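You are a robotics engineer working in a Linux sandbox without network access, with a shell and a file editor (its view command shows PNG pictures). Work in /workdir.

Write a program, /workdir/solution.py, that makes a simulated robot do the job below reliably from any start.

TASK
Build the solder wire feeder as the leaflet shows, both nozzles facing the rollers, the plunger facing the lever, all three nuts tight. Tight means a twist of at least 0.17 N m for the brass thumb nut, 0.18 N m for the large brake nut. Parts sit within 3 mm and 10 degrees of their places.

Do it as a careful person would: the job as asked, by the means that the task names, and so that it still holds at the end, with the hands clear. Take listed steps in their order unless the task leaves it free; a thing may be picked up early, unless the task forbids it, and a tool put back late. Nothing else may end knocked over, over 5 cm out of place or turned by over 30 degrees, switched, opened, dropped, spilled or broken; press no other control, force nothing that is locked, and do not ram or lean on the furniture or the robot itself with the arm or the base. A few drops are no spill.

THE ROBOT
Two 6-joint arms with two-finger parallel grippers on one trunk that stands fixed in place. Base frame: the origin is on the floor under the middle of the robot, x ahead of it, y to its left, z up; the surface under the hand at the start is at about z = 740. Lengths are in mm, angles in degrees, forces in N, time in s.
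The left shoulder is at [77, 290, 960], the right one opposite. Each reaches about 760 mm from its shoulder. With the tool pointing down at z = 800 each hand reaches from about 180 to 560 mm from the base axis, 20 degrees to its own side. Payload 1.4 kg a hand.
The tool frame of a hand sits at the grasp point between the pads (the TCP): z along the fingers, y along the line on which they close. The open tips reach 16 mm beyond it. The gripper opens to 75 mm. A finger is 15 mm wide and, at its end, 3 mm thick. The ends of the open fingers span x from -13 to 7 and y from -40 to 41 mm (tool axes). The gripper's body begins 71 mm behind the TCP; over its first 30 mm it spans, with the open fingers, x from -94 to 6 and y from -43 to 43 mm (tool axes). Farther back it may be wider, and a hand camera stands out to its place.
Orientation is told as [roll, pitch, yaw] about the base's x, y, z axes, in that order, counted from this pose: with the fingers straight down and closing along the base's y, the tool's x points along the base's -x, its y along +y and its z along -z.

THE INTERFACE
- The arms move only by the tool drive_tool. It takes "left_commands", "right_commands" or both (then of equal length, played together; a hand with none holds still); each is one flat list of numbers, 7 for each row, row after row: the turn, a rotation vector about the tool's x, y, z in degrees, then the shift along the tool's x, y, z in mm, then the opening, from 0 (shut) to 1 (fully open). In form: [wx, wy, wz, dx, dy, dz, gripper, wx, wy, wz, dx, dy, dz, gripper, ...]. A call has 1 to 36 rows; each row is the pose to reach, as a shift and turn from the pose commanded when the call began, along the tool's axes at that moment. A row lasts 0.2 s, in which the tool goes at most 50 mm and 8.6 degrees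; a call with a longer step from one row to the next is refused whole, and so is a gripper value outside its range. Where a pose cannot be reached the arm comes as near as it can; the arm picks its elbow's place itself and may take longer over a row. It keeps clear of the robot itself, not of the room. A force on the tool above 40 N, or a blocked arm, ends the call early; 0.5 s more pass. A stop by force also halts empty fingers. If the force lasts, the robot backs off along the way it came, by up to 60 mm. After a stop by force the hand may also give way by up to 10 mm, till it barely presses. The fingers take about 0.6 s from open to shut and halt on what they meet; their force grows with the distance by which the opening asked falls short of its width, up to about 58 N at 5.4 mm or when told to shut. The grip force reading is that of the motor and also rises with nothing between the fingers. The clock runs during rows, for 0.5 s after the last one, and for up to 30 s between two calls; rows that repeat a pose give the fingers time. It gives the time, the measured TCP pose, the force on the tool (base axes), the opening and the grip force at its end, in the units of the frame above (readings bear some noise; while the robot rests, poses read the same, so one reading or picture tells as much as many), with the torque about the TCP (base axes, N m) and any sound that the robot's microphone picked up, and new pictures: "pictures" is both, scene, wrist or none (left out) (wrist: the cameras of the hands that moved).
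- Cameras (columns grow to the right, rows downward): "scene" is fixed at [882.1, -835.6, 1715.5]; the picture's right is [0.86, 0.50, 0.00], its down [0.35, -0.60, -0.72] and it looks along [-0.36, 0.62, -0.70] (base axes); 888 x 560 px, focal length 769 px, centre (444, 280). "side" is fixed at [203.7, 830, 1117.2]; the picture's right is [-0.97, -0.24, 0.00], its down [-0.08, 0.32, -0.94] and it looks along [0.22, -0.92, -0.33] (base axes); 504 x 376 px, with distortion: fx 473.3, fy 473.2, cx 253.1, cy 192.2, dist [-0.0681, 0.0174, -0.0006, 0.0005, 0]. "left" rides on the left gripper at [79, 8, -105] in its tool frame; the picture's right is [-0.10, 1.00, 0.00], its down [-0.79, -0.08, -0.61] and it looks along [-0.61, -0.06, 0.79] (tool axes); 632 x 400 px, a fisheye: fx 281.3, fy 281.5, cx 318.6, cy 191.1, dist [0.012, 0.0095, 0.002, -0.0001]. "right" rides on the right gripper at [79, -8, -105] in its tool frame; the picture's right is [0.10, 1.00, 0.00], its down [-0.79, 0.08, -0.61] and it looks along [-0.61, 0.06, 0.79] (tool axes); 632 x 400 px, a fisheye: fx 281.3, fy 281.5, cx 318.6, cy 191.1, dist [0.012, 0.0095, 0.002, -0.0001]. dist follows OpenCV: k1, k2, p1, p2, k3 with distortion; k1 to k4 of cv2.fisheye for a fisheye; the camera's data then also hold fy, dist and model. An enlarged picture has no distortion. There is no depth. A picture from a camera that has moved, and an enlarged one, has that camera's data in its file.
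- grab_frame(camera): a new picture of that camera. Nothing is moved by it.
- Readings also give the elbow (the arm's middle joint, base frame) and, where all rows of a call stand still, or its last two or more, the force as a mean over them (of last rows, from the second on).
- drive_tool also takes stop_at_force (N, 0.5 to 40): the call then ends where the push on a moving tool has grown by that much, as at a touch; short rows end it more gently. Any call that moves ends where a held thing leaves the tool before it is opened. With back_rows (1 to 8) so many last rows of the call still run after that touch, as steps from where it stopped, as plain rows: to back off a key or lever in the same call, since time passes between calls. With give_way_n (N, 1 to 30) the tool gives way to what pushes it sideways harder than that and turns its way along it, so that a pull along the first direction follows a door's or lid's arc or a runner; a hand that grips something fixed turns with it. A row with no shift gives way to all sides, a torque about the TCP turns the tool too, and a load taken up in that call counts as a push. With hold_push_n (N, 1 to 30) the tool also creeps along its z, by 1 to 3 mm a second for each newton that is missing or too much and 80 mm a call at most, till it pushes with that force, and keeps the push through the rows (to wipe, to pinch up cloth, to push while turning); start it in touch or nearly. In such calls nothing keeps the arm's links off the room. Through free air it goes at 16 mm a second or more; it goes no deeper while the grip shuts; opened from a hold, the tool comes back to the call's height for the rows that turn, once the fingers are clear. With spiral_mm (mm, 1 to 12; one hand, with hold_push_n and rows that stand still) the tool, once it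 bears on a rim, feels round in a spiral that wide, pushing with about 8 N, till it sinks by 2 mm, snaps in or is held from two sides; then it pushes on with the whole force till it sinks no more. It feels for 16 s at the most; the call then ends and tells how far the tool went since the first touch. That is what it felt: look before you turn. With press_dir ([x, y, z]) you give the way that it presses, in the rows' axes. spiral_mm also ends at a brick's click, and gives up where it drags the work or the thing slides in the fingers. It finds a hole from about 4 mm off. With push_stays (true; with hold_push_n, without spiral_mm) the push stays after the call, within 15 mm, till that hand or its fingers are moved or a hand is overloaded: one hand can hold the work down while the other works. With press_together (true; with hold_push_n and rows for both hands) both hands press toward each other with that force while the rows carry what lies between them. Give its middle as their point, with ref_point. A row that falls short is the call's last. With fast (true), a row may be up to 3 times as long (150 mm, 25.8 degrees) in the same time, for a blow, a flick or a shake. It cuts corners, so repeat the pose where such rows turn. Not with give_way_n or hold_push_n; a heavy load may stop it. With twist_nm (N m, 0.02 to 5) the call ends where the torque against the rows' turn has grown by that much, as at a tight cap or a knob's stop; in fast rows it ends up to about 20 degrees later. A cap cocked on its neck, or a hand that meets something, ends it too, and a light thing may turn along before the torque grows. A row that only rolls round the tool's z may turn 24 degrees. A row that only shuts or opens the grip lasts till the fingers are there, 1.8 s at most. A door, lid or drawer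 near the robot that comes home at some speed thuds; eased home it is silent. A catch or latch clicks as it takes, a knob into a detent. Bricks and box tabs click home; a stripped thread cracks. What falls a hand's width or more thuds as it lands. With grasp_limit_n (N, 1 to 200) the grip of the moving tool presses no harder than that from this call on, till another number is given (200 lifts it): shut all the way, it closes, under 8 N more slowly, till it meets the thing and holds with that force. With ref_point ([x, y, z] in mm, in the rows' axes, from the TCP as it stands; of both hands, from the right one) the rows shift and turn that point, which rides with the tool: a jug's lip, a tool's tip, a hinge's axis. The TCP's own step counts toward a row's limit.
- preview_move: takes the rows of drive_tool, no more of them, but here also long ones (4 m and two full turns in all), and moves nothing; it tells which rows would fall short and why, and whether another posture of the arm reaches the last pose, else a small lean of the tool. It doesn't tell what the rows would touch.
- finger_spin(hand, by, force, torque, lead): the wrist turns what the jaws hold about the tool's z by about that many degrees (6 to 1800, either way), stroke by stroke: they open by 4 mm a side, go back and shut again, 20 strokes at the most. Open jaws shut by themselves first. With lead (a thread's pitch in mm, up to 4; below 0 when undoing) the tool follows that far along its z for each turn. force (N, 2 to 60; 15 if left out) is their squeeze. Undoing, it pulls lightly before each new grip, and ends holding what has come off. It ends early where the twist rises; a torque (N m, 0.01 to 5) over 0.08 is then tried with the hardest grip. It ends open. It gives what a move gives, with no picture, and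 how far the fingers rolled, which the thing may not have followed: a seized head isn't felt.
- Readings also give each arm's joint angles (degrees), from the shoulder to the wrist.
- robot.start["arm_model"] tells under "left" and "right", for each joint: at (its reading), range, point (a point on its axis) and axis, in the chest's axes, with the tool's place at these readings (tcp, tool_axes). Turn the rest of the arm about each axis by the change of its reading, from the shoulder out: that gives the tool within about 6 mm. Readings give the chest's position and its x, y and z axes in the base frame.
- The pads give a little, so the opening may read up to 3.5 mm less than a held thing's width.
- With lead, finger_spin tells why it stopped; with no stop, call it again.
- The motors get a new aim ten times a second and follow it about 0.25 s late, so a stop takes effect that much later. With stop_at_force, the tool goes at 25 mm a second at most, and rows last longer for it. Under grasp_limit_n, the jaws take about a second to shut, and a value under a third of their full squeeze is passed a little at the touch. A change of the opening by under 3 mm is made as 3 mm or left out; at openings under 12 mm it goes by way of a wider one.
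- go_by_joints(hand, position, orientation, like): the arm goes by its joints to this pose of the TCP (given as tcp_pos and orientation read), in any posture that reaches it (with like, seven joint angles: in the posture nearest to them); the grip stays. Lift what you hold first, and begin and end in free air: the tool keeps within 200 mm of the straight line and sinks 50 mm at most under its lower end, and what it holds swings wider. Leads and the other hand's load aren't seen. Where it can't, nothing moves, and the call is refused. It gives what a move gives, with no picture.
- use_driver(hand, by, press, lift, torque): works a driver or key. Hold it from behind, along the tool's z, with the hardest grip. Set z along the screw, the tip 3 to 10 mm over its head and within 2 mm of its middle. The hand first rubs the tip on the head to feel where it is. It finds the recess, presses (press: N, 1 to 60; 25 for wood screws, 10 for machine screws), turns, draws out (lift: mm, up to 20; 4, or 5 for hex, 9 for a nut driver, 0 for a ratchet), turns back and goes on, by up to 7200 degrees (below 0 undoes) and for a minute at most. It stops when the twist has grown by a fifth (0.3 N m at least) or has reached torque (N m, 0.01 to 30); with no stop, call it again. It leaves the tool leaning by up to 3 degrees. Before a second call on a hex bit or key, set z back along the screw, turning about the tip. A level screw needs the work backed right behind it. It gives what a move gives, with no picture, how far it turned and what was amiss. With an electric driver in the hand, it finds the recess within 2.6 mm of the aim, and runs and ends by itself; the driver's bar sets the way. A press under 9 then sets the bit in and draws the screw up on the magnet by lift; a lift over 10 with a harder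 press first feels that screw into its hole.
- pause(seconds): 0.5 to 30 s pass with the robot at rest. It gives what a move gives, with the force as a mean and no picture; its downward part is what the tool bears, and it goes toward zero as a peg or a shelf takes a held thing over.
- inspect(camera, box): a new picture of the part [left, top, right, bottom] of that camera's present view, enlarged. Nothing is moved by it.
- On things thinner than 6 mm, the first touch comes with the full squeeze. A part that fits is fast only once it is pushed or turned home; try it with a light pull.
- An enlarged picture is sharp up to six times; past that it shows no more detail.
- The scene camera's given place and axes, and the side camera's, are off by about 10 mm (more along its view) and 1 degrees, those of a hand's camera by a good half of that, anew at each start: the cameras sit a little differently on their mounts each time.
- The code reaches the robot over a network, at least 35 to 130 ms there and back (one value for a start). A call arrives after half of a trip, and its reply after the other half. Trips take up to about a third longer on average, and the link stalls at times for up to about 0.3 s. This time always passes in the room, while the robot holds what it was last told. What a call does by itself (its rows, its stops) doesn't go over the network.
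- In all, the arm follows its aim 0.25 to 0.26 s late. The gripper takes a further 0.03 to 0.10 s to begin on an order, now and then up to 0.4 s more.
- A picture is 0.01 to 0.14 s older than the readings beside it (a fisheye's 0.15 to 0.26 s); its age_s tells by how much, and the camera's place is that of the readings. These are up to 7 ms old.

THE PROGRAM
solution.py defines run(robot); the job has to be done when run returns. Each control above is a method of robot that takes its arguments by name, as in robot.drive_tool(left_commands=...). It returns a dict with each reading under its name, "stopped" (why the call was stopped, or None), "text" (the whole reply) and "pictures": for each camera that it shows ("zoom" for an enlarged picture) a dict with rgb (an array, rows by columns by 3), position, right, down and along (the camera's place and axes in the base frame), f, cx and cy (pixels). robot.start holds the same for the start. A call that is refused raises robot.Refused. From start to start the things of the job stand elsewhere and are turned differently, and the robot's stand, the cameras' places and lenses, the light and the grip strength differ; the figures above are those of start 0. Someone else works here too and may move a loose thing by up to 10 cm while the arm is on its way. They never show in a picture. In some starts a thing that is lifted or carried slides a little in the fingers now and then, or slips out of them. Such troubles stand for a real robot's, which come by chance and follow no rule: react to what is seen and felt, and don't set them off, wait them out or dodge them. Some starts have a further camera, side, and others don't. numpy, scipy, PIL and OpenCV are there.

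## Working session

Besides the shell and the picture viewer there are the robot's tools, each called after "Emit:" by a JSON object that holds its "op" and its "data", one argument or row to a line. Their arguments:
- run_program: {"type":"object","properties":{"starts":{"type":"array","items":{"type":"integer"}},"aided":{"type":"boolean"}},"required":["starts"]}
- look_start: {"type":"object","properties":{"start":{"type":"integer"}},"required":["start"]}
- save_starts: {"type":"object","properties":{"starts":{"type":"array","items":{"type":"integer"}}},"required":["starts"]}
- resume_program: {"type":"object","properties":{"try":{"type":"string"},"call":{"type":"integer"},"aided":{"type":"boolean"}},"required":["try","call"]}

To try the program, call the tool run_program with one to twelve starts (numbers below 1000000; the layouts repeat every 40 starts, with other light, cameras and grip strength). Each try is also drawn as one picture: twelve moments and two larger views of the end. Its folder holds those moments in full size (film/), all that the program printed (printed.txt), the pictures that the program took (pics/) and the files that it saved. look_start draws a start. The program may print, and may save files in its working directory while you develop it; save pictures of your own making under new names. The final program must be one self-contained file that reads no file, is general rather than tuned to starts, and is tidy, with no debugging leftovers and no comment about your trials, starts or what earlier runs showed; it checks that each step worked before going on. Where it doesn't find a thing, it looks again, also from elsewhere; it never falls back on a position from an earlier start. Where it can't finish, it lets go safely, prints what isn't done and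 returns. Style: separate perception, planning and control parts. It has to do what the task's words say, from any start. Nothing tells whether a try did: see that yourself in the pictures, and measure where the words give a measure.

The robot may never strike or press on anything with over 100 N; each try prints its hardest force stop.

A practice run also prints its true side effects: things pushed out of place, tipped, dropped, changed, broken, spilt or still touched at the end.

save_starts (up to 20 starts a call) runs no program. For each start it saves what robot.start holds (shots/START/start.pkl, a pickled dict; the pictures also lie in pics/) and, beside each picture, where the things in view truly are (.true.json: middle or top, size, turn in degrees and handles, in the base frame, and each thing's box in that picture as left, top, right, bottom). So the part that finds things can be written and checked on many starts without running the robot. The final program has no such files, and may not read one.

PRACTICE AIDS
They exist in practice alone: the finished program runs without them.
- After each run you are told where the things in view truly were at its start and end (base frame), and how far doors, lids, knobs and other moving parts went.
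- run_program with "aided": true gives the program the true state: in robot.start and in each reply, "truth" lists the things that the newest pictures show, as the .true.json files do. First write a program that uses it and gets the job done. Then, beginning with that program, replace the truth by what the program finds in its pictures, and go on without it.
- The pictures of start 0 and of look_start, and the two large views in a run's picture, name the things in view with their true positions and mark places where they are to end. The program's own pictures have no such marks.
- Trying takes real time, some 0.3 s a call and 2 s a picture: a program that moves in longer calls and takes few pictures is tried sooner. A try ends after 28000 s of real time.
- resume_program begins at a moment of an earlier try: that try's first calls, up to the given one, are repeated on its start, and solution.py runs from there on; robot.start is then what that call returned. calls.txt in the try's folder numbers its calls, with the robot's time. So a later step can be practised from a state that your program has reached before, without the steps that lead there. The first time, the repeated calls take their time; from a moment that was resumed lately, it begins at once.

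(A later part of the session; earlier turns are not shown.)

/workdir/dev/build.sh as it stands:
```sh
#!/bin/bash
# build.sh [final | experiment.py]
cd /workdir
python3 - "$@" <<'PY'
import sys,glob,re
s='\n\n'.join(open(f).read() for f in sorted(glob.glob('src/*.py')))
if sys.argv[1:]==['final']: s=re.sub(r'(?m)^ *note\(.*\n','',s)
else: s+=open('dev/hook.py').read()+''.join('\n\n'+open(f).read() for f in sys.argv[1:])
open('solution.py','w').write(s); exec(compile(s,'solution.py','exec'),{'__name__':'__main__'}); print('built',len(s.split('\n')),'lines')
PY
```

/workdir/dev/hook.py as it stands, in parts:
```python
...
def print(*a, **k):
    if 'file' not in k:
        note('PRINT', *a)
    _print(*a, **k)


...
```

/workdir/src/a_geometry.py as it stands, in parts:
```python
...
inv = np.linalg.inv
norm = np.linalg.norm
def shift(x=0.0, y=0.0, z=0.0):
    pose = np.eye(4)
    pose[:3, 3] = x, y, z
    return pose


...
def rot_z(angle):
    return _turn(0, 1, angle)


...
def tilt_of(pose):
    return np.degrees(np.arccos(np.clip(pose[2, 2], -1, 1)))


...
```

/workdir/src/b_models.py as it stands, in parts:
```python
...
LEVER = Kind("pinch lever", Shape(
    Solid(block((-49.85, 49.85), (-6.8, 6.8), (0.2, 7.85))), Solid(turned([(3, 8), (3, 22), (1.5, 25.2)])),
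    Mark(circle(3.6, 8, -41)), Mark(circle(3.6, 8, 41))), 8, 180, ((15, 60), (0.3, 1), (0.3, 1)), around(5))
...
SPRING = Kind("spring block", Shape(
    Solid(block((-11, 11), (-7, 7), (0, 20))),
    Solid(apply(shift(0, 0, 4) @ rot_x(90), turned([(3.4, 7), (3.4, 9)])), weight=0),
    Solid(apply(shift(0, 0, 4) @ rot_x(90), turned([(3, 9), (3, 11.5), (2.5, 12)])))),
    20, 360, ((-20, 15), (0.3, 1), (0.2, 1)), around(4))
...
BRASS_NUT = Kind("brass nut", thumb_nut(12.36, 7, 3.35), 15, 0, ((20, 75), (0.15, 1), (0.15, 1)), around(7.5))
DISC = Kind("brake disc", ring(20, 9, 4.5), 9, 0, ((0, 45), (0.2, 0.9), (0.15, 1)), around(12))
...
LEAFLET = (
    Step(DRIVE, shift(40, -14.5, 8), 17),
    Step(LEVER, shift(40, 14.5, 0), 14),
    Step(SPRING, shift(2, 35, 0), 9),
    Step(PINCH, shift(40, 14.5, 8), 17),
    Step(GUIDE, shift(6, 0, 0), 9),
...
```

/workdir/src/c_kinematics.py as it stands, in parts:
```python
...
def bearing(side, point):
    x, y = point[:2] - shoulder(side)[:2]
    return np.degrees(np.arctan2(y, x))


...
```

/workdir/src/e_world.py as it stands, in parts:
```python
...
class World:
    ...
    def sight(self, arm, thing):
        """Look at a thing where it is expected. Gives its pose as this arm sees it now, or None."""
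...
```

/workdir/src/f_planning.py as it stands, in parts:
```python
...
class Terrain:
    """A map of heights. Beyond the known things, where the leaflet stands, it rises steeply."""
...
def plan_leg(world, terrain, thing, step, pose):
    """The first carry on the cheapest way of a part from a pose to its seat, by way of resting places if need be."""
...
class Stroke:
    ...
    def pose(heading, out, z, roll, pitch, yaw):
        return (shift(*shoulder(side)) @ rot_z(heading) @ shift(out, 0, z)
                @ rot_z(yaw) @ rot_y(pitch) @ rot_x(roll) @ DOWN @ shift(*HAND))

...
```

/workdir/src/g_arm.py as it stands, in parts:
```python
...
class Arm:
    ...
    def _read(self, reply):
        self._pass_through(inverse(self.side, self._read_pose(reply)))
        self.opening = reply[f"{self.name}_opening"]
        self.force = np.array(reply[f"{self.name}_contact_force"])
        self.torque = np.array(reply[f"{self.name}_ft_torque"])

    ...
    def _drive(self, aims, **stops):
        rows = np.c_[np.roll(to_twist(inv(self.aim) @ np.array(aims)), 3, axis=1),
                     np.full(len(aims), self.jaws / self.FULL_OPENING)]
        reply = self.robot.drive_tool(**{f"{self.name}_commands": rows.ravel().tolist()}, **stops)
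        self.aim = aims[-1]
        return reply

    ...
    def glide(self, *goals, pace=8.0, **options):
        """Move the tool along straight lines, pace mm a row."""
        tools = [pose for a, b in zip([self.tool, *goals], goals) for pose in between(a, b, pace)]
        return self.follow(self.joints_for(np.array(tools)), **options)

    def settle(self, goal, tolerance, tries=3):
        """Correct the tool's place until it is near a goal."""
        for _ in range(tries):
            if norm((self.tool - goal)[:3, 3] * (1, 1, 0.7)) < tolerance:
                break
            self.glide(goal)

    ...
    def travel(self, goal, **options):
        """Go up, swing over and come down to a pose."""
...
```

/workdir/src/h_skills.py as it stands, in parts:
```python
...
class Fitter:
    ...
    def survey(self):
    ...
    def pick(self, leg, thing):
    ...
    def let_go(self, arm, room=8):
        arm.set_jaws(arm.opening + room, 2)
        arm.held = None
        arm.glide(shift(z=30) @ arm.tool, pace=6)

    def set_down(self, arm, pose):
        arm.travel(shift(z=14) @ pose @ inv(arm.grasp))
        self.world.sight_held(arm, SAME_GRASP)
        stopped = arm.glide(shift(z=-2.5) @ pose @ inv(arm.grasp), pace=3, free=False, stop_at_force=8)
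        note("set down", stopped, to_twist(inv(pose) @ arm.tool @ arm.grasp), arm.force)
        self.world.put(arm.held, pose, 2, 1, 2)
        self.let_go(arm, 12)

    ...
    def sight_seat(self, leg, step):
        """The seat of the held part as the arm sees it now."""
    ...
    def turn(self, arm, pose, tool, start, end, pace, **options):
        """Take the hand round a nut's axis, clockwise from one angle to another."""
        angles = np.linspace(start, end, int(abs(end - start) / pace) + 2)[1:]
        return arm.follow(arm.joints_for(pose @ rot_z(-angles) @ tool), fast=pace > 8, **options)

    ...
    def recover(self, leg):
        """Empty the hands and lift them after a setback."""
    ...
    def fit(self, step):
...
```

View /workdir/dev/m.png

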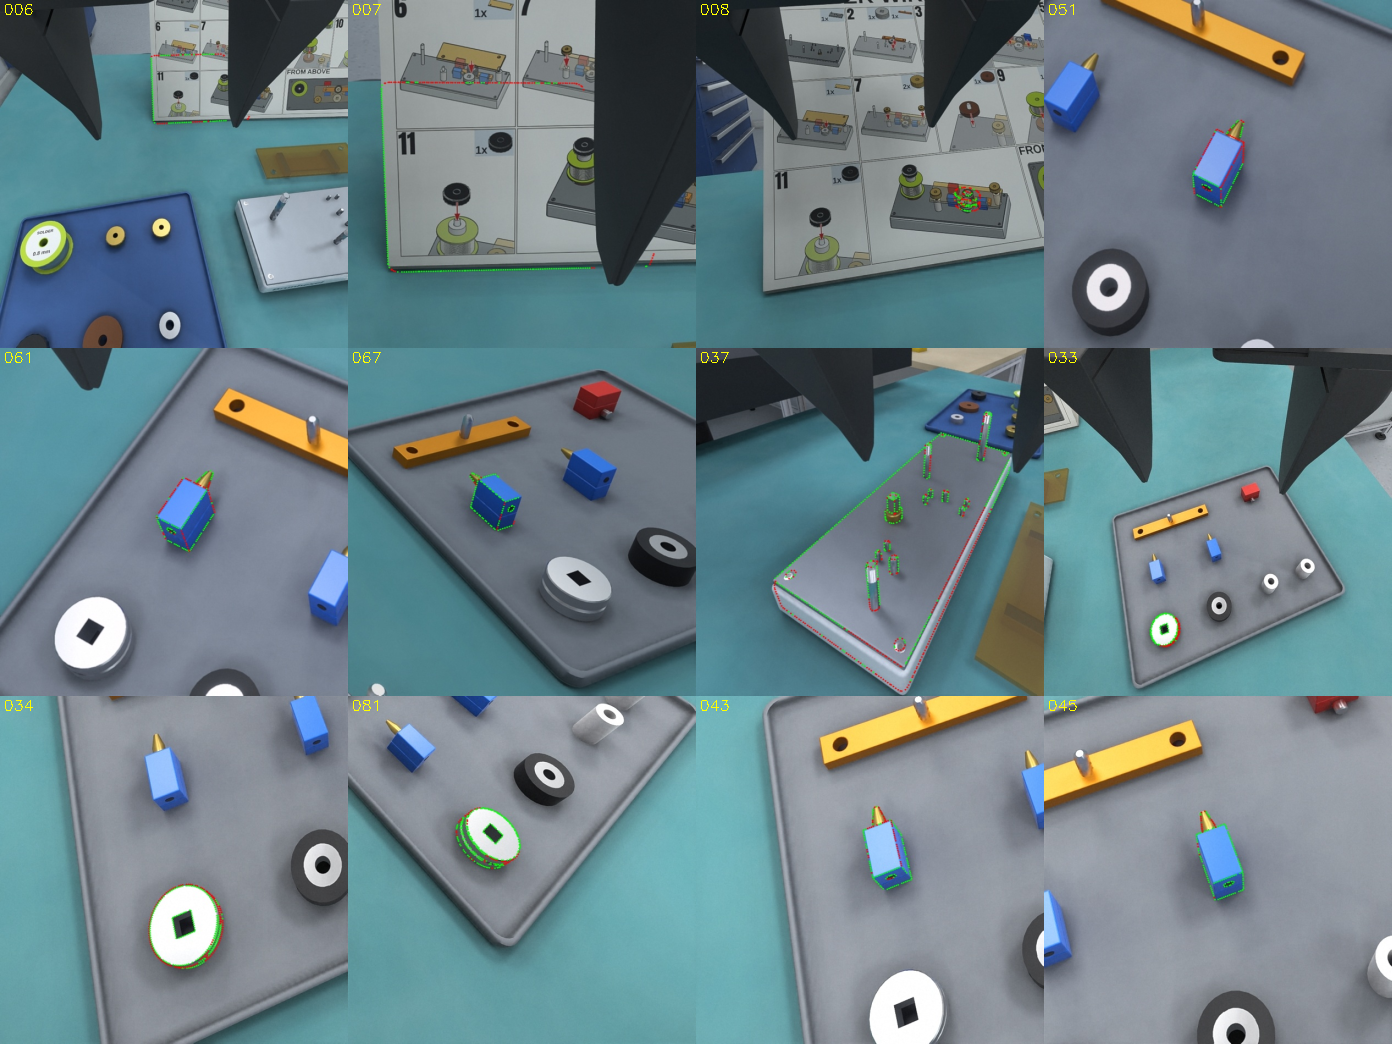

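```bash
cd /workdir; cat > dev/x3.py <<'EOF'
import json
def experiment(robot):
    f = Fitter(robot); w = f.world
    keep = (LEVER, SPRING, BRASS_NUT, DISC)
    w.parts = [next(p for p in w.parts if p.kind is k) for k in keep]
    search = f.search
    f.search = lambda t, near: search(t, near) if t is w.housing else None
    f.survey()
    out = open('data.jsonl', 'w')
    def rec(**k):
        print(json.dumps({a: (np.round(b, 2).tolist() if isinstance(b, (np.ndarray, float)) else b) for a, b in k.items()}), file=out, flush=True)
    if w.parts[0].known:
        f.fit(LEAFLET[1])
    for thing, step in zip(w.parts[1:], (LEAFLET[2], LEAFLET[9], LEAFLET[11])):
        if not thing.known: continue
        leg = None
        try:
            for _ in range(3):
                leg = plan_leg(w, Terrain(w, thing), thing, step, w.pose(thing))
                f.pick(leg, thing)
                if leg.final: break
                f.set_down(leg.arm, leg.end)
            arm = leg.arm
            depth = 4.5 if step.pitch else 6
            for trial in range(9):
                arm.travel(shift(z=step.entry + 8) @ leg.end @ inv(arm.grasp)) if trial == 0 else None
                if trial % 3 == 0:
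                    seat = f.sight_seat(leg, step)
                R = rot_z(-bearing(arm.side, seat[:3, 3]))[:3, :3]
                top = shift(z=step.entry) @ seat
                tips = top @ inv(arm.grasp)
                err = lambda: R @ (arm.tool @ arm.grasp - top)[:3, 3]
                def vis():
                    cov, st = w.covariance.copy(), w.state.copy()
                    h = w.sight(arm, w.housing)
                    e = R @ (arm.tool @ arm.grasp - shift(z=step.entry) @ h @ step.seat)[:3, 3]
                    w.covariance, w.state[:] = cov, st
                    return e
                arm.settle(shift(z=3) @ tips, 1.5, 2)
                d = dict(kind=thing.kind.name, trial=trial, tilt=180 - tilt_of(tips), hover=err(), hover_v=vis())
                arm.glide(shift(z=-depth) @ tips, pace=12 if trial % 2 == 0 else 2.5, free=False)
                d.update(touch=err(), touch_v=vis(), touch_f=R @ arm.force)
                inside = lambda: err()[2] < (-2.2 if step.pitch else -4.2)
                if not inside():
                    e = d['touch_v'] * (1, 1, 0)
                    push = R.T @ (-e / norm(e) * 3.5)
                    arm._read(arm._drive([shift(*push * k / 3) @ arm.aim for k in (1, 2, 3, 3, 3)]))
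                    d.update(slide=err(), slide_v=vis(), slide_f=R @ arm.force)
                    arm._read(arm._drive([shift(*-push) @ arm.aim] * 2))
                    d.update(back=err())
                if step.pitch:
                    angle = (0, 0, 0, 0, 40, 40, 40, 100, 100)[trial]
                    low = seat @ shift(z=step.entry - 4)
                    if angle:
                        f.turn(arm, low, inv(arm.grasp), 0, angle, 8, free=False)
                        d.update(turned=err(), turned_v=vis())
                    before = err()
                    push = R.T @ (0, 6, 0)
                    here = arm.tool
                    arm.glide(shift(*push) @ shift(z=3.5) @ here, free=False)
                    d.update(angle=angle, pull=err() - before, pull_f=R @ arm.force)
                    arm.glide(here, free=False)
                    if angle:
                        f.turn(arm, seat @ shift(z=step.entry), inv(arm.grasp), angle, -40, 8, free=False)
                    arm.glide(shift(z=3) @ top @ rot_z(40 if angle else 0) @ inv(arm.grasp), free=False)
                    d.update(lifted=err(), lifted_f=R @ arm.force)
                    if err()[2] < 0.5:
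                        rec(**d); break
                    if angle:
                        f.turn(arm, shift(z=3) @ top, inv(arm.grasp), -40, 0, 8)
                else:
                    arm.glide(shift(z=3) @ tips)
                rec(**d)
            f.set_down(arm, leg.start) if err()[2] > 0.5 else f.let_go(arm)
        except Setback as s:
            print(s)
            f.recover(leg)
EOF
dev/build.sh dev/x3.py
```

```text
built 1771 lines
```

Emit:
{"op": "run_program", "data": {
  "starts": [0,2,3,5,6,9,10,11]
}}

```text
start 0: the program ran to its end; ended at 446 s after 345 calls; force stops 0; side effects: none; picture: runs/022_start0/film.png
truly, at the start (base frame, mm): feeder housing middle [373.0, -12.0, 787.0], turned 158.0 degrees; drive roller middle [333.0, -257.0, 751.0], turned -82.0 degrees; pinch lever middle [452.0, -276.0, 756.0], turned -82.0 degrees; pinch roller middle [341.0, -316.0, 751.0], turned -82.0 degrees; spring block middle [465.0, -390.0, 754.0], turned -82.0 degrees; wire guide middle [396.0, -253.0, 755.0], turned 8.0 degrees; wire guide middle [405.0, -322.0, 755.0], turned 8.0 degrees; spacer sleeve middle [349.0, -375.0, 757.0], turned -82.0 degrees; spacer sleeve middle [355.0, -420.0, 757.0], turned -82.0 degrees; amber roller cover middle [564.0, -52.0, 754.0], turned -94.0 degrees; brake disc middle [450.0, 274.0, 748.0], turned -81.0 degrees; small solder spool middle [538.0, 357.0, 760.0], turned -81.0 degrees; pressure collar middle [461.0, 205.0, 749.0], turned -81.0 degrees; brass thumb nut middle [551.0, 275.0, 751.0], turned 99.0 degrees; brass thumb nut middle [561.0, 216.0, 751.0], turned 99.0 degrees; large brake nut middle [439.0, 343.0, 751.0], turned 99.0 degrees
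truly, at the end (base frame, mm): feeder housing middle [372.0, -11.0, 787.0], turned 158.0 degrees; drive roller middle [333.0, -257.0, 751.0], turned -82.0 degrees; pinch lever middle [330.0, -10.0, 786.0], turned -21.0 degrees; pinch roller middle [341.0, -316.0, 751.0], turned -82.0 degrees; spring block middle [469.0, -390.0, 754.0], turned -82.0 degrees; wire guide middle [396.0, -253.0, 755.0], turned 8.0 degrees; wire guide middle [405.0, -322.0, 755.0], turned 8.0 degrees; spacer sleeve middle [349.0, -375.0, 757.0], turned -82.0 degrees; spacer sleeve middle [355.0, -420.0, 757.0], turned -82.0 degrees; amber roller cover middle [564.0, -52.0, 754.0], turned -94.0 degrees; brake disc middle [450.0, 279.0, 748.0], turned -80.0 degrees; small solder spool middle [539.0, 357.0, 760.0], turned -81.0 degrees; pressure collar middle [461.0, 205.0, 749.0], turned -81.0 degrees; brass thumb nut middle [551.0, 285.0, 751.0], turned 102.0 degrees; brass thumb nut middle [561.0, 216.0, 751.0], turned 99.0 degrees; large brake nut middle [439.0, 343.0, 751.0], turned 99.0 degrees

start 2: the program ran to its end; ended at 438 s after 323 calls; force stops 0; side effects: none; picture: runs/022_start2/film.png
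truly, at the start (base frame, mm): feeder housing middle [506.0, -28.0, 787.0], turned 67.0 degrees; drive roller middle [424.0, -256.0, 751.0], turned -107.0 degrees; pinch lever middle [525.0, -323.0, 756.0], turned -107.0 degrees; pinch roller middle [407.0, -313.0, 751.0], turned -107.0 degrees; spring block middle [488.0, -433.0, 754.0], turned -107.0 degrees; wire guide middle [483.0, -279.0, 755.0], turned -17.0 degrees; wire guide middle [462.0, -346.0, 755.0], turned -17.0 degrees; spacer sleeve middle [389.0, -370.0, 757.0], turned -107.0 degrees; spacer sleeve middle [376.0, -413.0, 757.0], turned -107.0 degrees; amber roller cover middle [671.0, -69.0, 754.0], turned -85.0 degrees; brake disc middle [517.0, 322.0, 748.0], turned -92.0 degrees; small solder spool middle [620.0, 386.0, 760.0], turned -92.0 degrees; pressure collar middle [514.0, 252.0, 749.0], turned -92.0 degrees; brass thumb nut middle [616.0, 303.0, 751.0], turned 88.0 degrees; brass thumb nut middle [614.0, 243.0, 751.0], turned 88.0 degrees; large brake nut middle [520.0, 392.0, 751.0], turned 88.0 degrees
truly, at the end (base frame, mm): feeder housing middle [500.0, -23.0, 787.0], turned 64.0 degrees; drive roller middle [424.0, -256.0, 751.0], turned -107.0 degrees; pinch lever middle [505.0, 19.0, 786.0], turned -116.0 degrees; pinch roller middle [407.0, -313.0, 751.0], turned -107.0 degrees; spring block middle [492.0, -432.0, 754.0], turned -107.0 degrees; wire guide middle [483.0, -279.0, 755.0], turned -17.0 degrees; wire guide middle [462.0, -346.0, 755.0], turned -17.0 degrees; spacer sleeve middle [389.0, -370.0, 757.0], turned -107.0 degrees; spacer sleeve middle [376.0, -413.0, 757.0], turned -107.0 degrees; amber roller cover middle [671.0, -69.0, 754.0], turned -85.0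 degrees; brake disc middle [515.0, 324.0, 748.0], turned -92.0 degrees; small solder spool middle [620.0, 386.0, 760.0], turned -92.0 degrees; pressure collar middle [514.0, 252.0, 749.0], turned -92.0 degrees; brass thumb nut middle [506.0, -52.0, 819.0], turned 70.0 degrees; brass thumb nut middle [614.0, 243.0, 751.0], turned 88.0 degrees; large brake nut middle [520.0, 392.0, 751.0], turned 88.0 degrees

start 3: the program crashed; ended at 320 s after 249 calls; force stops 0; side effects: wf nut1 is still touched; picture: runs/022_start3/film.png
truly, at the start (base frame, mm): feeder housing middle [451.0, 15.0, 787.0], turned 109.0 degrees; drive roller middle [380.0, -234.0, 751.0], turned -77.0 degrees; pinch lever middle [501.0, -242.0, 756.0], turned -77.0 degrees; pinch roller middle [394.0, -293.0, 751.0], turned -77.0 degrees; spring block middle [525.0, -355.0, 754.0], turned -77.0 degrees; wire guide middle [443.0, -225.0, 755.0], turned 13.0 degrees; wire guide middle [459.0, -293.0, 755.0], turned 13.0 degrees; spacer sleeve middle [408.0, -351.0, 757.0], turned -77.0 degrees; spacer sleeve middle [418.0, -395.0, 757.0], turned -77.0 degrees; amber roller cover middle [625.0, -51.0, 754.0], turned -92.0 degrees; brake disc middle [505.0, 397.0, 748.0], turned -115.0 degrees; small solder spool middle [624.0, 416.0, 760.0], turned -115.0 degrees; pressure collar middle [475.0, 333.0, 749.0], turned -115.0 degrees; brass thumb nut middle [589.0, 340.0, 751.0], turned 65.0 degrees; brass thumb nut middle [563.0, 286.0, 751.0], turned 65.0 degrees; large brake nut middle [535.0, 460.0, 751.0], turned 65.0 degrees
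truly, at the end (base frame, mm): feeder housing middle [452.0, 15.0, 787.0], turned 109.0 degrees; drive roller middle [380.0, -234.0, 751.0], turned -77.0 degrees; pinch lever middle [425.0, 48.0, 786.0], turned 109.0 degrees; pinch roller middle [394.0, -293.0, 751.0], turned -77.0 degrees; spring block middle [524.0, -356.0, 754.0], turned -76.0 degrees; wire guide middle [443.0, -225.0, 755.0], turned 13.0 degrees; wire guide middle [459.0, -293.0, 755.0], turned 13.0 degrees; spacer sleeve middle [408.0, -351.0, 757.0], turned -77.0 degrees; spacer sleeve middle [418.0, -395.0, 757.0], turned -77.0 degrees; amber roller cover middle [625.0, -51.0, 754.0], turned -92.0 degrees; brake disc middle [505.0, 397.0, 748.0], turned -115.0 degrees; small solder spool middle [624.0, 416.0, 760.0], turned -115.0 degrees; pressure collar middle [475.0, 333.0, 749.0], turned -115.0 degrees; brass thumb nut middle [589.0, 340.0, 751.0], turned 65.0 degrees; brass thumb nut middle [475.0, 2.0, 821.0], turned -65.0 degrees; large brake nut middle [535.0, 460.0, 751.0], turned 65.0 degrees
Traceback (most recent call last):
  File "solution.py", line 1687, in run
    (experiment if 'experiment' in globals() else _run)(_Robot(robot))
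    ~~~~~~~~~~~~~~~~~~~~~~~~~~~~~~~~~~~~~~~~~~~~~~~~~~~^^^^^^^^^^^^^^^
  File "solution.py", line 1749, in experiment
    d.update(turned=err(), turned_v=vis())
                                    ~~~^^
  File "solution.py", line 1729, in vis
    e = R @ (arm.tool @ arm.grasp - shift(z=step.entry) @ h @ step.seat)[:3, 3]
                                    ~~~~~~~~~~~~~~~~~~~~^~~
ValueError: matmul: Input operand 1 does not have enough dimensions (has 0, gufunc core with signature (n?,k),(k,m?)->(n?,m?) requires 1)

start 5: the program ran to its end; ended at 392 s after 312 calls; force stops 0; side effects: none; picture: runs/022_start5/film.png
truly, at the start (base frame, mm): feeder housing middle [389.0, -88.0, 787.0], turned -92.0 degrees; drive roller middle [323.0, -342.0, 751.0], turned -85.0 degrees; pinch lever middle [442.0, -367.0, 756.0], turned -85.0 degrees; pinch roller middle [328.0, -402.0, 751.0], turned -85.0 degrees; spring block middle [449.0, -481.0, 754.0], turned -85.0 degrees; wire guide middle [386.0, -341.0, 755.0], turned 5.0 degrees; wire guide middle [392.0, -411.0, 755.0], turned 5.0 degrees; spacer sleeve middle [334.0, -461.0, 757.0], turned -85.0 degrees; spacer sleeve middle [338.0, -506.0, 757.0], turned -85.0 degrees; amber roller cover middle [544.0, -148.0, 754.0], turned -92.0 degrees; brake disc middle [347.0, 269.0, 748.0], turned -92.0 degrees; small solder spool middle [449.0, 334.0, 760.0], turned -92.0 degrees; pressure collar middle [345.0, 199.0, 749.0], turned -92.0 degrees; brass thumb nut middle [446.0, 251.0, 751.0], turned 88.0 degrees; brass thumb nut middle [445.0, 191.0, 751.0], turned 88.0 degrees; large brake nut middle [349.0, 339.0, 751.0], turned 88.0 degrees
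truly, at the end (base frame, mm): feeder housing middle [389.0, -87.0, 787.0], turned -92.0 degrees; drive roller middle [323.0, -342.0, 751.0], turned -85.0 degrees; pinch lever middle [402.0, -128.0, 786.0], turned 88.0 degrees; pinch roller middle [328.0, -402.0, 751.0], turned -85.0 degrees; spring block middle [450.0, -477.0, 754.0], turned -84.0 degrees; wire guide middle [386.0, -341.0, 755.0], turned 5.0 degrees; wire guide middle [392.0, -411.0, 755.0], turned 5.0 degrees; spacer sleeve middle [334.0, -461.0, 757.0], turned -85.0 degrees; spacer sleeve middle [338.0, -506.0, 757.0], turned -85.0 degrees; amber roller cover middle [544.0, -148.0, 754.0], turned -92.0 degrees; brake disc middle [345.0, 275.0, 748.0], turned -92.0 degrees; small solder spool middle [449.0, 334.0, 760.0], turned -92.0 degrees; pressure collar middle [345.0, 199.0, 749.0], turned -92.0 degrees; brass thumb nut middle [446.0, 251.0, 751.0], turned 88.0 degrees; brass thumb nut middle [372.0, -62.0, 819.0], turned 93.0 degrees; large brake nut middle [349.0, 339.0, 751.0], turned 88.0 degrees

start 6: the program ran to its end; ended at 447 s after 325 calls; force stops 0; side effects: none; picture: runs/022_start6/film.png
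truly, at the start (base frame, mm): feeder housing middle [338.0, 5.0, 787.0], turned 17.0 degrees; drive roller middle [490.0, -255.0, 751.0], turned -91.0 degrees; pinch lever middle [605.0, -292.0, 756.0], turned -91.0 degrees; pinch roller middle [488.0, -315.0, 751.0], turned -91.0 degrees; spring block middle [600.0, -407.0, 754.0], turned -91.0 degrees; wire guide middle [552.0, -261.0, 755.0], turned -1.0 degrees; wire guide middle [551.0, -331.0, 755.0], turned -1.0 degrees; spacer sleeve middle [487.0, -375.0, 757.0], turned -91.0 degrees; spacer sleeve middle [486.0, -420.0, 757.0], turned -91.0 degrees; amber roller cover middle [594.0, -102.0, 754.0], turned -109.0 degrees; brake disc middle [454.0, 244.0, 748.0], turned -79.0 degrees; small solder spool middle [539.0, 330.0, 760.0], turned -79.0 degrees; pressure collar middle [467.0, 175.0, 749.0], turned -79.0 degrees; brass thumb nut middle [555.0, 248.0, 751.0], turned 101.0 degrees; brass thumb nut middle [566.0, 190.0, 751.0], turned 101.0 degrees; large brake nut middle [440.0, 313.0, 751.0], turned 101.0 degrees
truly, at the end (base frame, mm): feeder housing middle [338.0, 5.0, 787.0], turned 17.0 degrees; drive roller middle [490.0, -255.0, 751.0], turned -91.0 degrees; pinch lever middle [372.0, 31.0, 786.0], turned 17.0 degrees; pinch roller middle [488.0, -315.0, 751.0], turned -91.0 degrees; spring block middle [329.0, 183.0, 750.0], turned -61.0 degrees; wire guide middle [553.0, -261.0, 755.0], turned -1.0 degrees; wire guide middle [551.0, -331.0, 755.0], turned -1.0 degrees; spacer sleeve middle [487.0, -375.0, 757.0], turned -91.0 degrees; spacer sleeve middle [486.0, -420.0, 757.0], turned -91.0 degrees; amber roller cover middle [594.0, -102.0, 754.0], turned -109.0 degrees; brake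 disc middle [455.0, 247.0, 748.0], turned -81.0 degrees; small solder spool middle [539.0, 330.0, 760.0], turned -79.0 degrees; pressure collar middle [467.0, 175.0, 749.0], turned -79.0 degrees; brass thumb nut middle [554.0, 255.0, 751.0], turned 98.0 degrees; brass thumb nut middle [566.0, 190.0, 751.0], turned 101.0 degrees; large brake nut middle [440.0, 313.0, 751.0], turned 101.0 degrees

start 9: the program ran to its end; ended at 430 s after 329 calls; force stops 0; side effects: none; picture: runs/022_start9/film.png
truly, at the start (base frame, mm): feeder housing middle [320.0, -23.0, 787.0], turned -44.0 degrees; drive roller middle [501.0, -241.0, 751.0], turned -104.0 degrees; pinch lever middle [605.0, -303.0, 756.0], turned -104.0 degrees; pinch roller middle [486.0, -299.0, 751.0], turned -104.0 degrees; spring block middle [575.0, -414.0, 754.0], turned -104.0 degrees; wire guide middle [561.0, -261.0, 755.0], turned -14.0 degrees; wire guide middle [544.0, -329.0, 755.0], turned -14.0 degrees; spacer sleeve middle [472.0, -358.0, 757.0], turned -104.0 degrees; spacer sleeve middle [462.0, -401.0, 757.0], turned -104.0 degrees; amber roller cover middle [556.0, -98.0, 754.0], turned -90.0 degrees; brake disc middle [486.0, 274.0, 748.0], turned -67.0 degrees; small solder spool middle [551.0, 376.0, 760.0], turned -67.0 degrees; pressure collar middle [513.0, 210.0, 749.0], turned -67.0 degrees; brass thumb nut middle [583.0, 300.0, 751.0], turned 113.0 degrees; brass thumb nut middle [607.0, 245.0, 751.0], turned 113.0 degrees; large brake nut middle [458.0, 339.0, 751.0], turned 113.0 degrees
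truly, at the end (base frame, mm): feeder housing middle [321.0, -19.0, 787.0], turned -46.0 degrees; drive roller middle [501.0, -241.0, 751.0], turned -104.0 degrees; pinch lever middle [359.0, -37.0, 786.0], turned -46.0 degrees; pinch roller middle [487.0, -299.0, 751.0], turned -104.0 degrees; spring block middle [575.0, -411.0, 754.0], turned -103.0 degrees; wire guide middle [561.0, -261.0, 755.0], turned -14.0 degrees; wire guide middle [544.0, -329.0, 755.0], turned -14.0 degrees; spacer sleeve middle [472.0, -358.0, 757.0], turned -104.0 degrees; spacer sleeve middle [462.0, -401.0, 757.0], turned -104.0 degrees; amber roller cover middle [556.0, -98.0, 754.0], turned -90.0 degrees; brake disc middle [487.0, 278.0, 748.0], turned -67.0 degrees; small solder spool middle [551.0, 376.0, 760.0], turned -67.0 degrees; pressure collar middle [513.0, 210.0, 749.0], turned -67.0 degrees; brass thumb nut middle [582.0, 302.0, 751.0], turned 111.0 degrees; brass thumb nut middle [607.0, 245.0, 751.0], turned 113.0 degrees; large brake nut middle [458.0, 339.0, 751.0], turned 113.0 degrees

start 10: the program ran to its end; ended at 482 s after 357 calls; force stops 0; side effects: none; picture: runs/022_start10/film.png
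truly, at the start (base frame, mm): feeder housing middle [296.0, 114.0, 787.0], turned -174.0 degrees; drive roller middle [337.0, -45.0, 751.0], turned -105.0 degrees; pinch lever middle [440.0, -109.0, 756.0], turned -105.0 degrees; pinch roller middle [322.0, -103.0, 751.0], turned -105.0 degrees; spring block middle [408.0, -219.0, 754.0], turned -105.0 degrees; wire guide middle [397.0, -66.0, 755.0], turned -15.0 degrees; wire guide middle [378.0, -134.0, 755.0], turned -15.0 degrees; spacer sleeve middle [306.0, -161.0, 757.0], turned -105.0 degrees; spacer sleeve middle [294.0, -205.0, 757.0], turned -105.0 degrees; amber roller cover middle [568.0, 89.0, 754.0], turned -99.0 degrees; brake disc middle [372.0, 375.0, 748.0], turned -102.0 degrees; small solder spool middle [484.0, 420.0, 760.0], turned -102.0 degrees; pressure collar middle [356.0, 307.0, 749.0], turned -102.0 degrees; brass thumb nut middle [466.0, 339.0, 751.0], turned 78.0 degrees; brass thumb nut middle [453.0, 280.0, 751.0], turned 78.0 degrees; large brake nut middle [387.0, 443.0, 751.0], turned 78.0 degrees
truly, at the end (base frame, mm): feeder housing middle [297.0, 127.0, 787.0], turned -176.0 degrees; drive roller middle [337.0, -45.0, 751.0], turned -105.0 degrees; pinch lever middle [258.0, 110.0, 786.0], turned -176.0 degrees; pinch roller middle [322.0, -103.0, 751.0], turned -105.0 degrees; spring block middle [409.0, -226.0, 754.0], turned -106.0 degrees; wire guide middle [397.0, -66.0, 755.0], turned -15.0 degrees; wire guide middle [378.0, -134.0, 755.0], turned -15.0 degrees; spacer sleeve middle [306.0, -161.0, 757.0], turned -105.0 degrees; spacer sleeve middle [294.0, -205.0, 757.0], turned -105.0 degrees; amber roller cover middle [568.0, 89.0, 754.0], turned -99.0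 degrees; brake disc middle [371.0, 377.0, 748.0], turned -103.0 degrees; small solder spool middle [484.0, 420.0, 760.0], turned -102.0 degrees; pressure collar middle [357.0, 306.0, 749.0], turned -102.0 degrees; brass thumb nut middle [466.0, 339.0, 751.0], turned 78.0 degrees; brass thumb nut middle [452.0, 290.0, 751.0], turned 75.0 degrees; large brake nut middle [387.0, 443.0, 751.0], turned 78.0 degrees
the housing is not where it was; trying again

start 11: the program ran to its end; ended at 426 s after 327 calls; force stops 0; side effects: none; picture: runs/022_start11/film.png
truly, at the start (base frame, mm): feeder housing middle [381.0, 26.0, 787.0], turned -38.0 degrees; drive roller middle [463.0, -210.0, 751.0], turned -109.0 degrees; pinch lever middle [561.0, -281.0, 756.0], turned -109.0 degrees; pinch roller middle [443.0, -267.0, 751.0], turned -109.0 degrees; spring block middle [521.0, -389.0, 754.0], turned -109.0 degrees; wire guide middle [521.0, -235.0, 755.0], turned -19.0 degrees; wire guide middle [498.0, -301.0, 755.0], turned -19.0 degrees; spacer sleeve middle [424.0, -323.0, 757.0], turned -109.0 degrees; spacer sleeve middle [409.0, -366.0, 757.0], turned -109.0 degrees; amber roller cover middle [593.0, 141.0, 754.0], turned -122.0 degrees; brake disc middle [432.0, 371.0, 748.0], turned -86.0 degrees; small solder spool middle [527.0, 446.0, 760.0], turned -86.0 degrees; pressure collar middle [437.0, 301.0, 749.0], turned -86.0 degrees; brass thumb nut middle [532.0, 363.0, 751.0], turned 94.0 degrees; brass thumb nut middle [537.0, 303.0, 751.0], turned 94.0 degrees; large brake nut middle [427.0, 441.0, 751.0], turned 94.0 degrees
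truly, at the end (base frame, mm): feeder housing middle [380.0, 26.0, 787.0], turned -39.0 degrees; drive roller middle [463.0, -210.0, 751.0], turned -109.0 degrees; pinch lever middle [421.0, 13.0, 786.0], turned 141.0 degrees; pinch roller middle [443.0, -267.0, 751.0], turned -109.0 degrees; spring block middle [523.0, -390.0, 754.0], turned -107.0 degrees; wire guide middle [521.0, -235.0, 755.0], turned -19.0 degrees; wire guide middle [498.0, -301.0, 755.0], turned -19.0 degrees; spacer sleeve middle [424.0, -323.0, 757.0], turned -109.0 degrees; spacer sleeve middle [409.0, -366.0, 757.0], turned -109.0 degrees; amber roller cover middle [593.0, 141.0, 754.0], turned -122.0 degrees; brake disc middle [428.0, 373.0, 748.0], turned -86.0 degrees; small solder spool middle [527.0, 446.0, 760.0], turned -86.0 degrees; pressure collar middle [437.0, 301.0, 749.0], turned -86.0 degrees; brass thumb nut middle [532.0, 365.0, 751.0], turned 91.0 degrees; brass thumb nut middle [537.0, 303.0, 751.0], turned 94.0 degrees; large brake nut middle [427.0, 441.0, 751.0], turned 94.0 degrees
```

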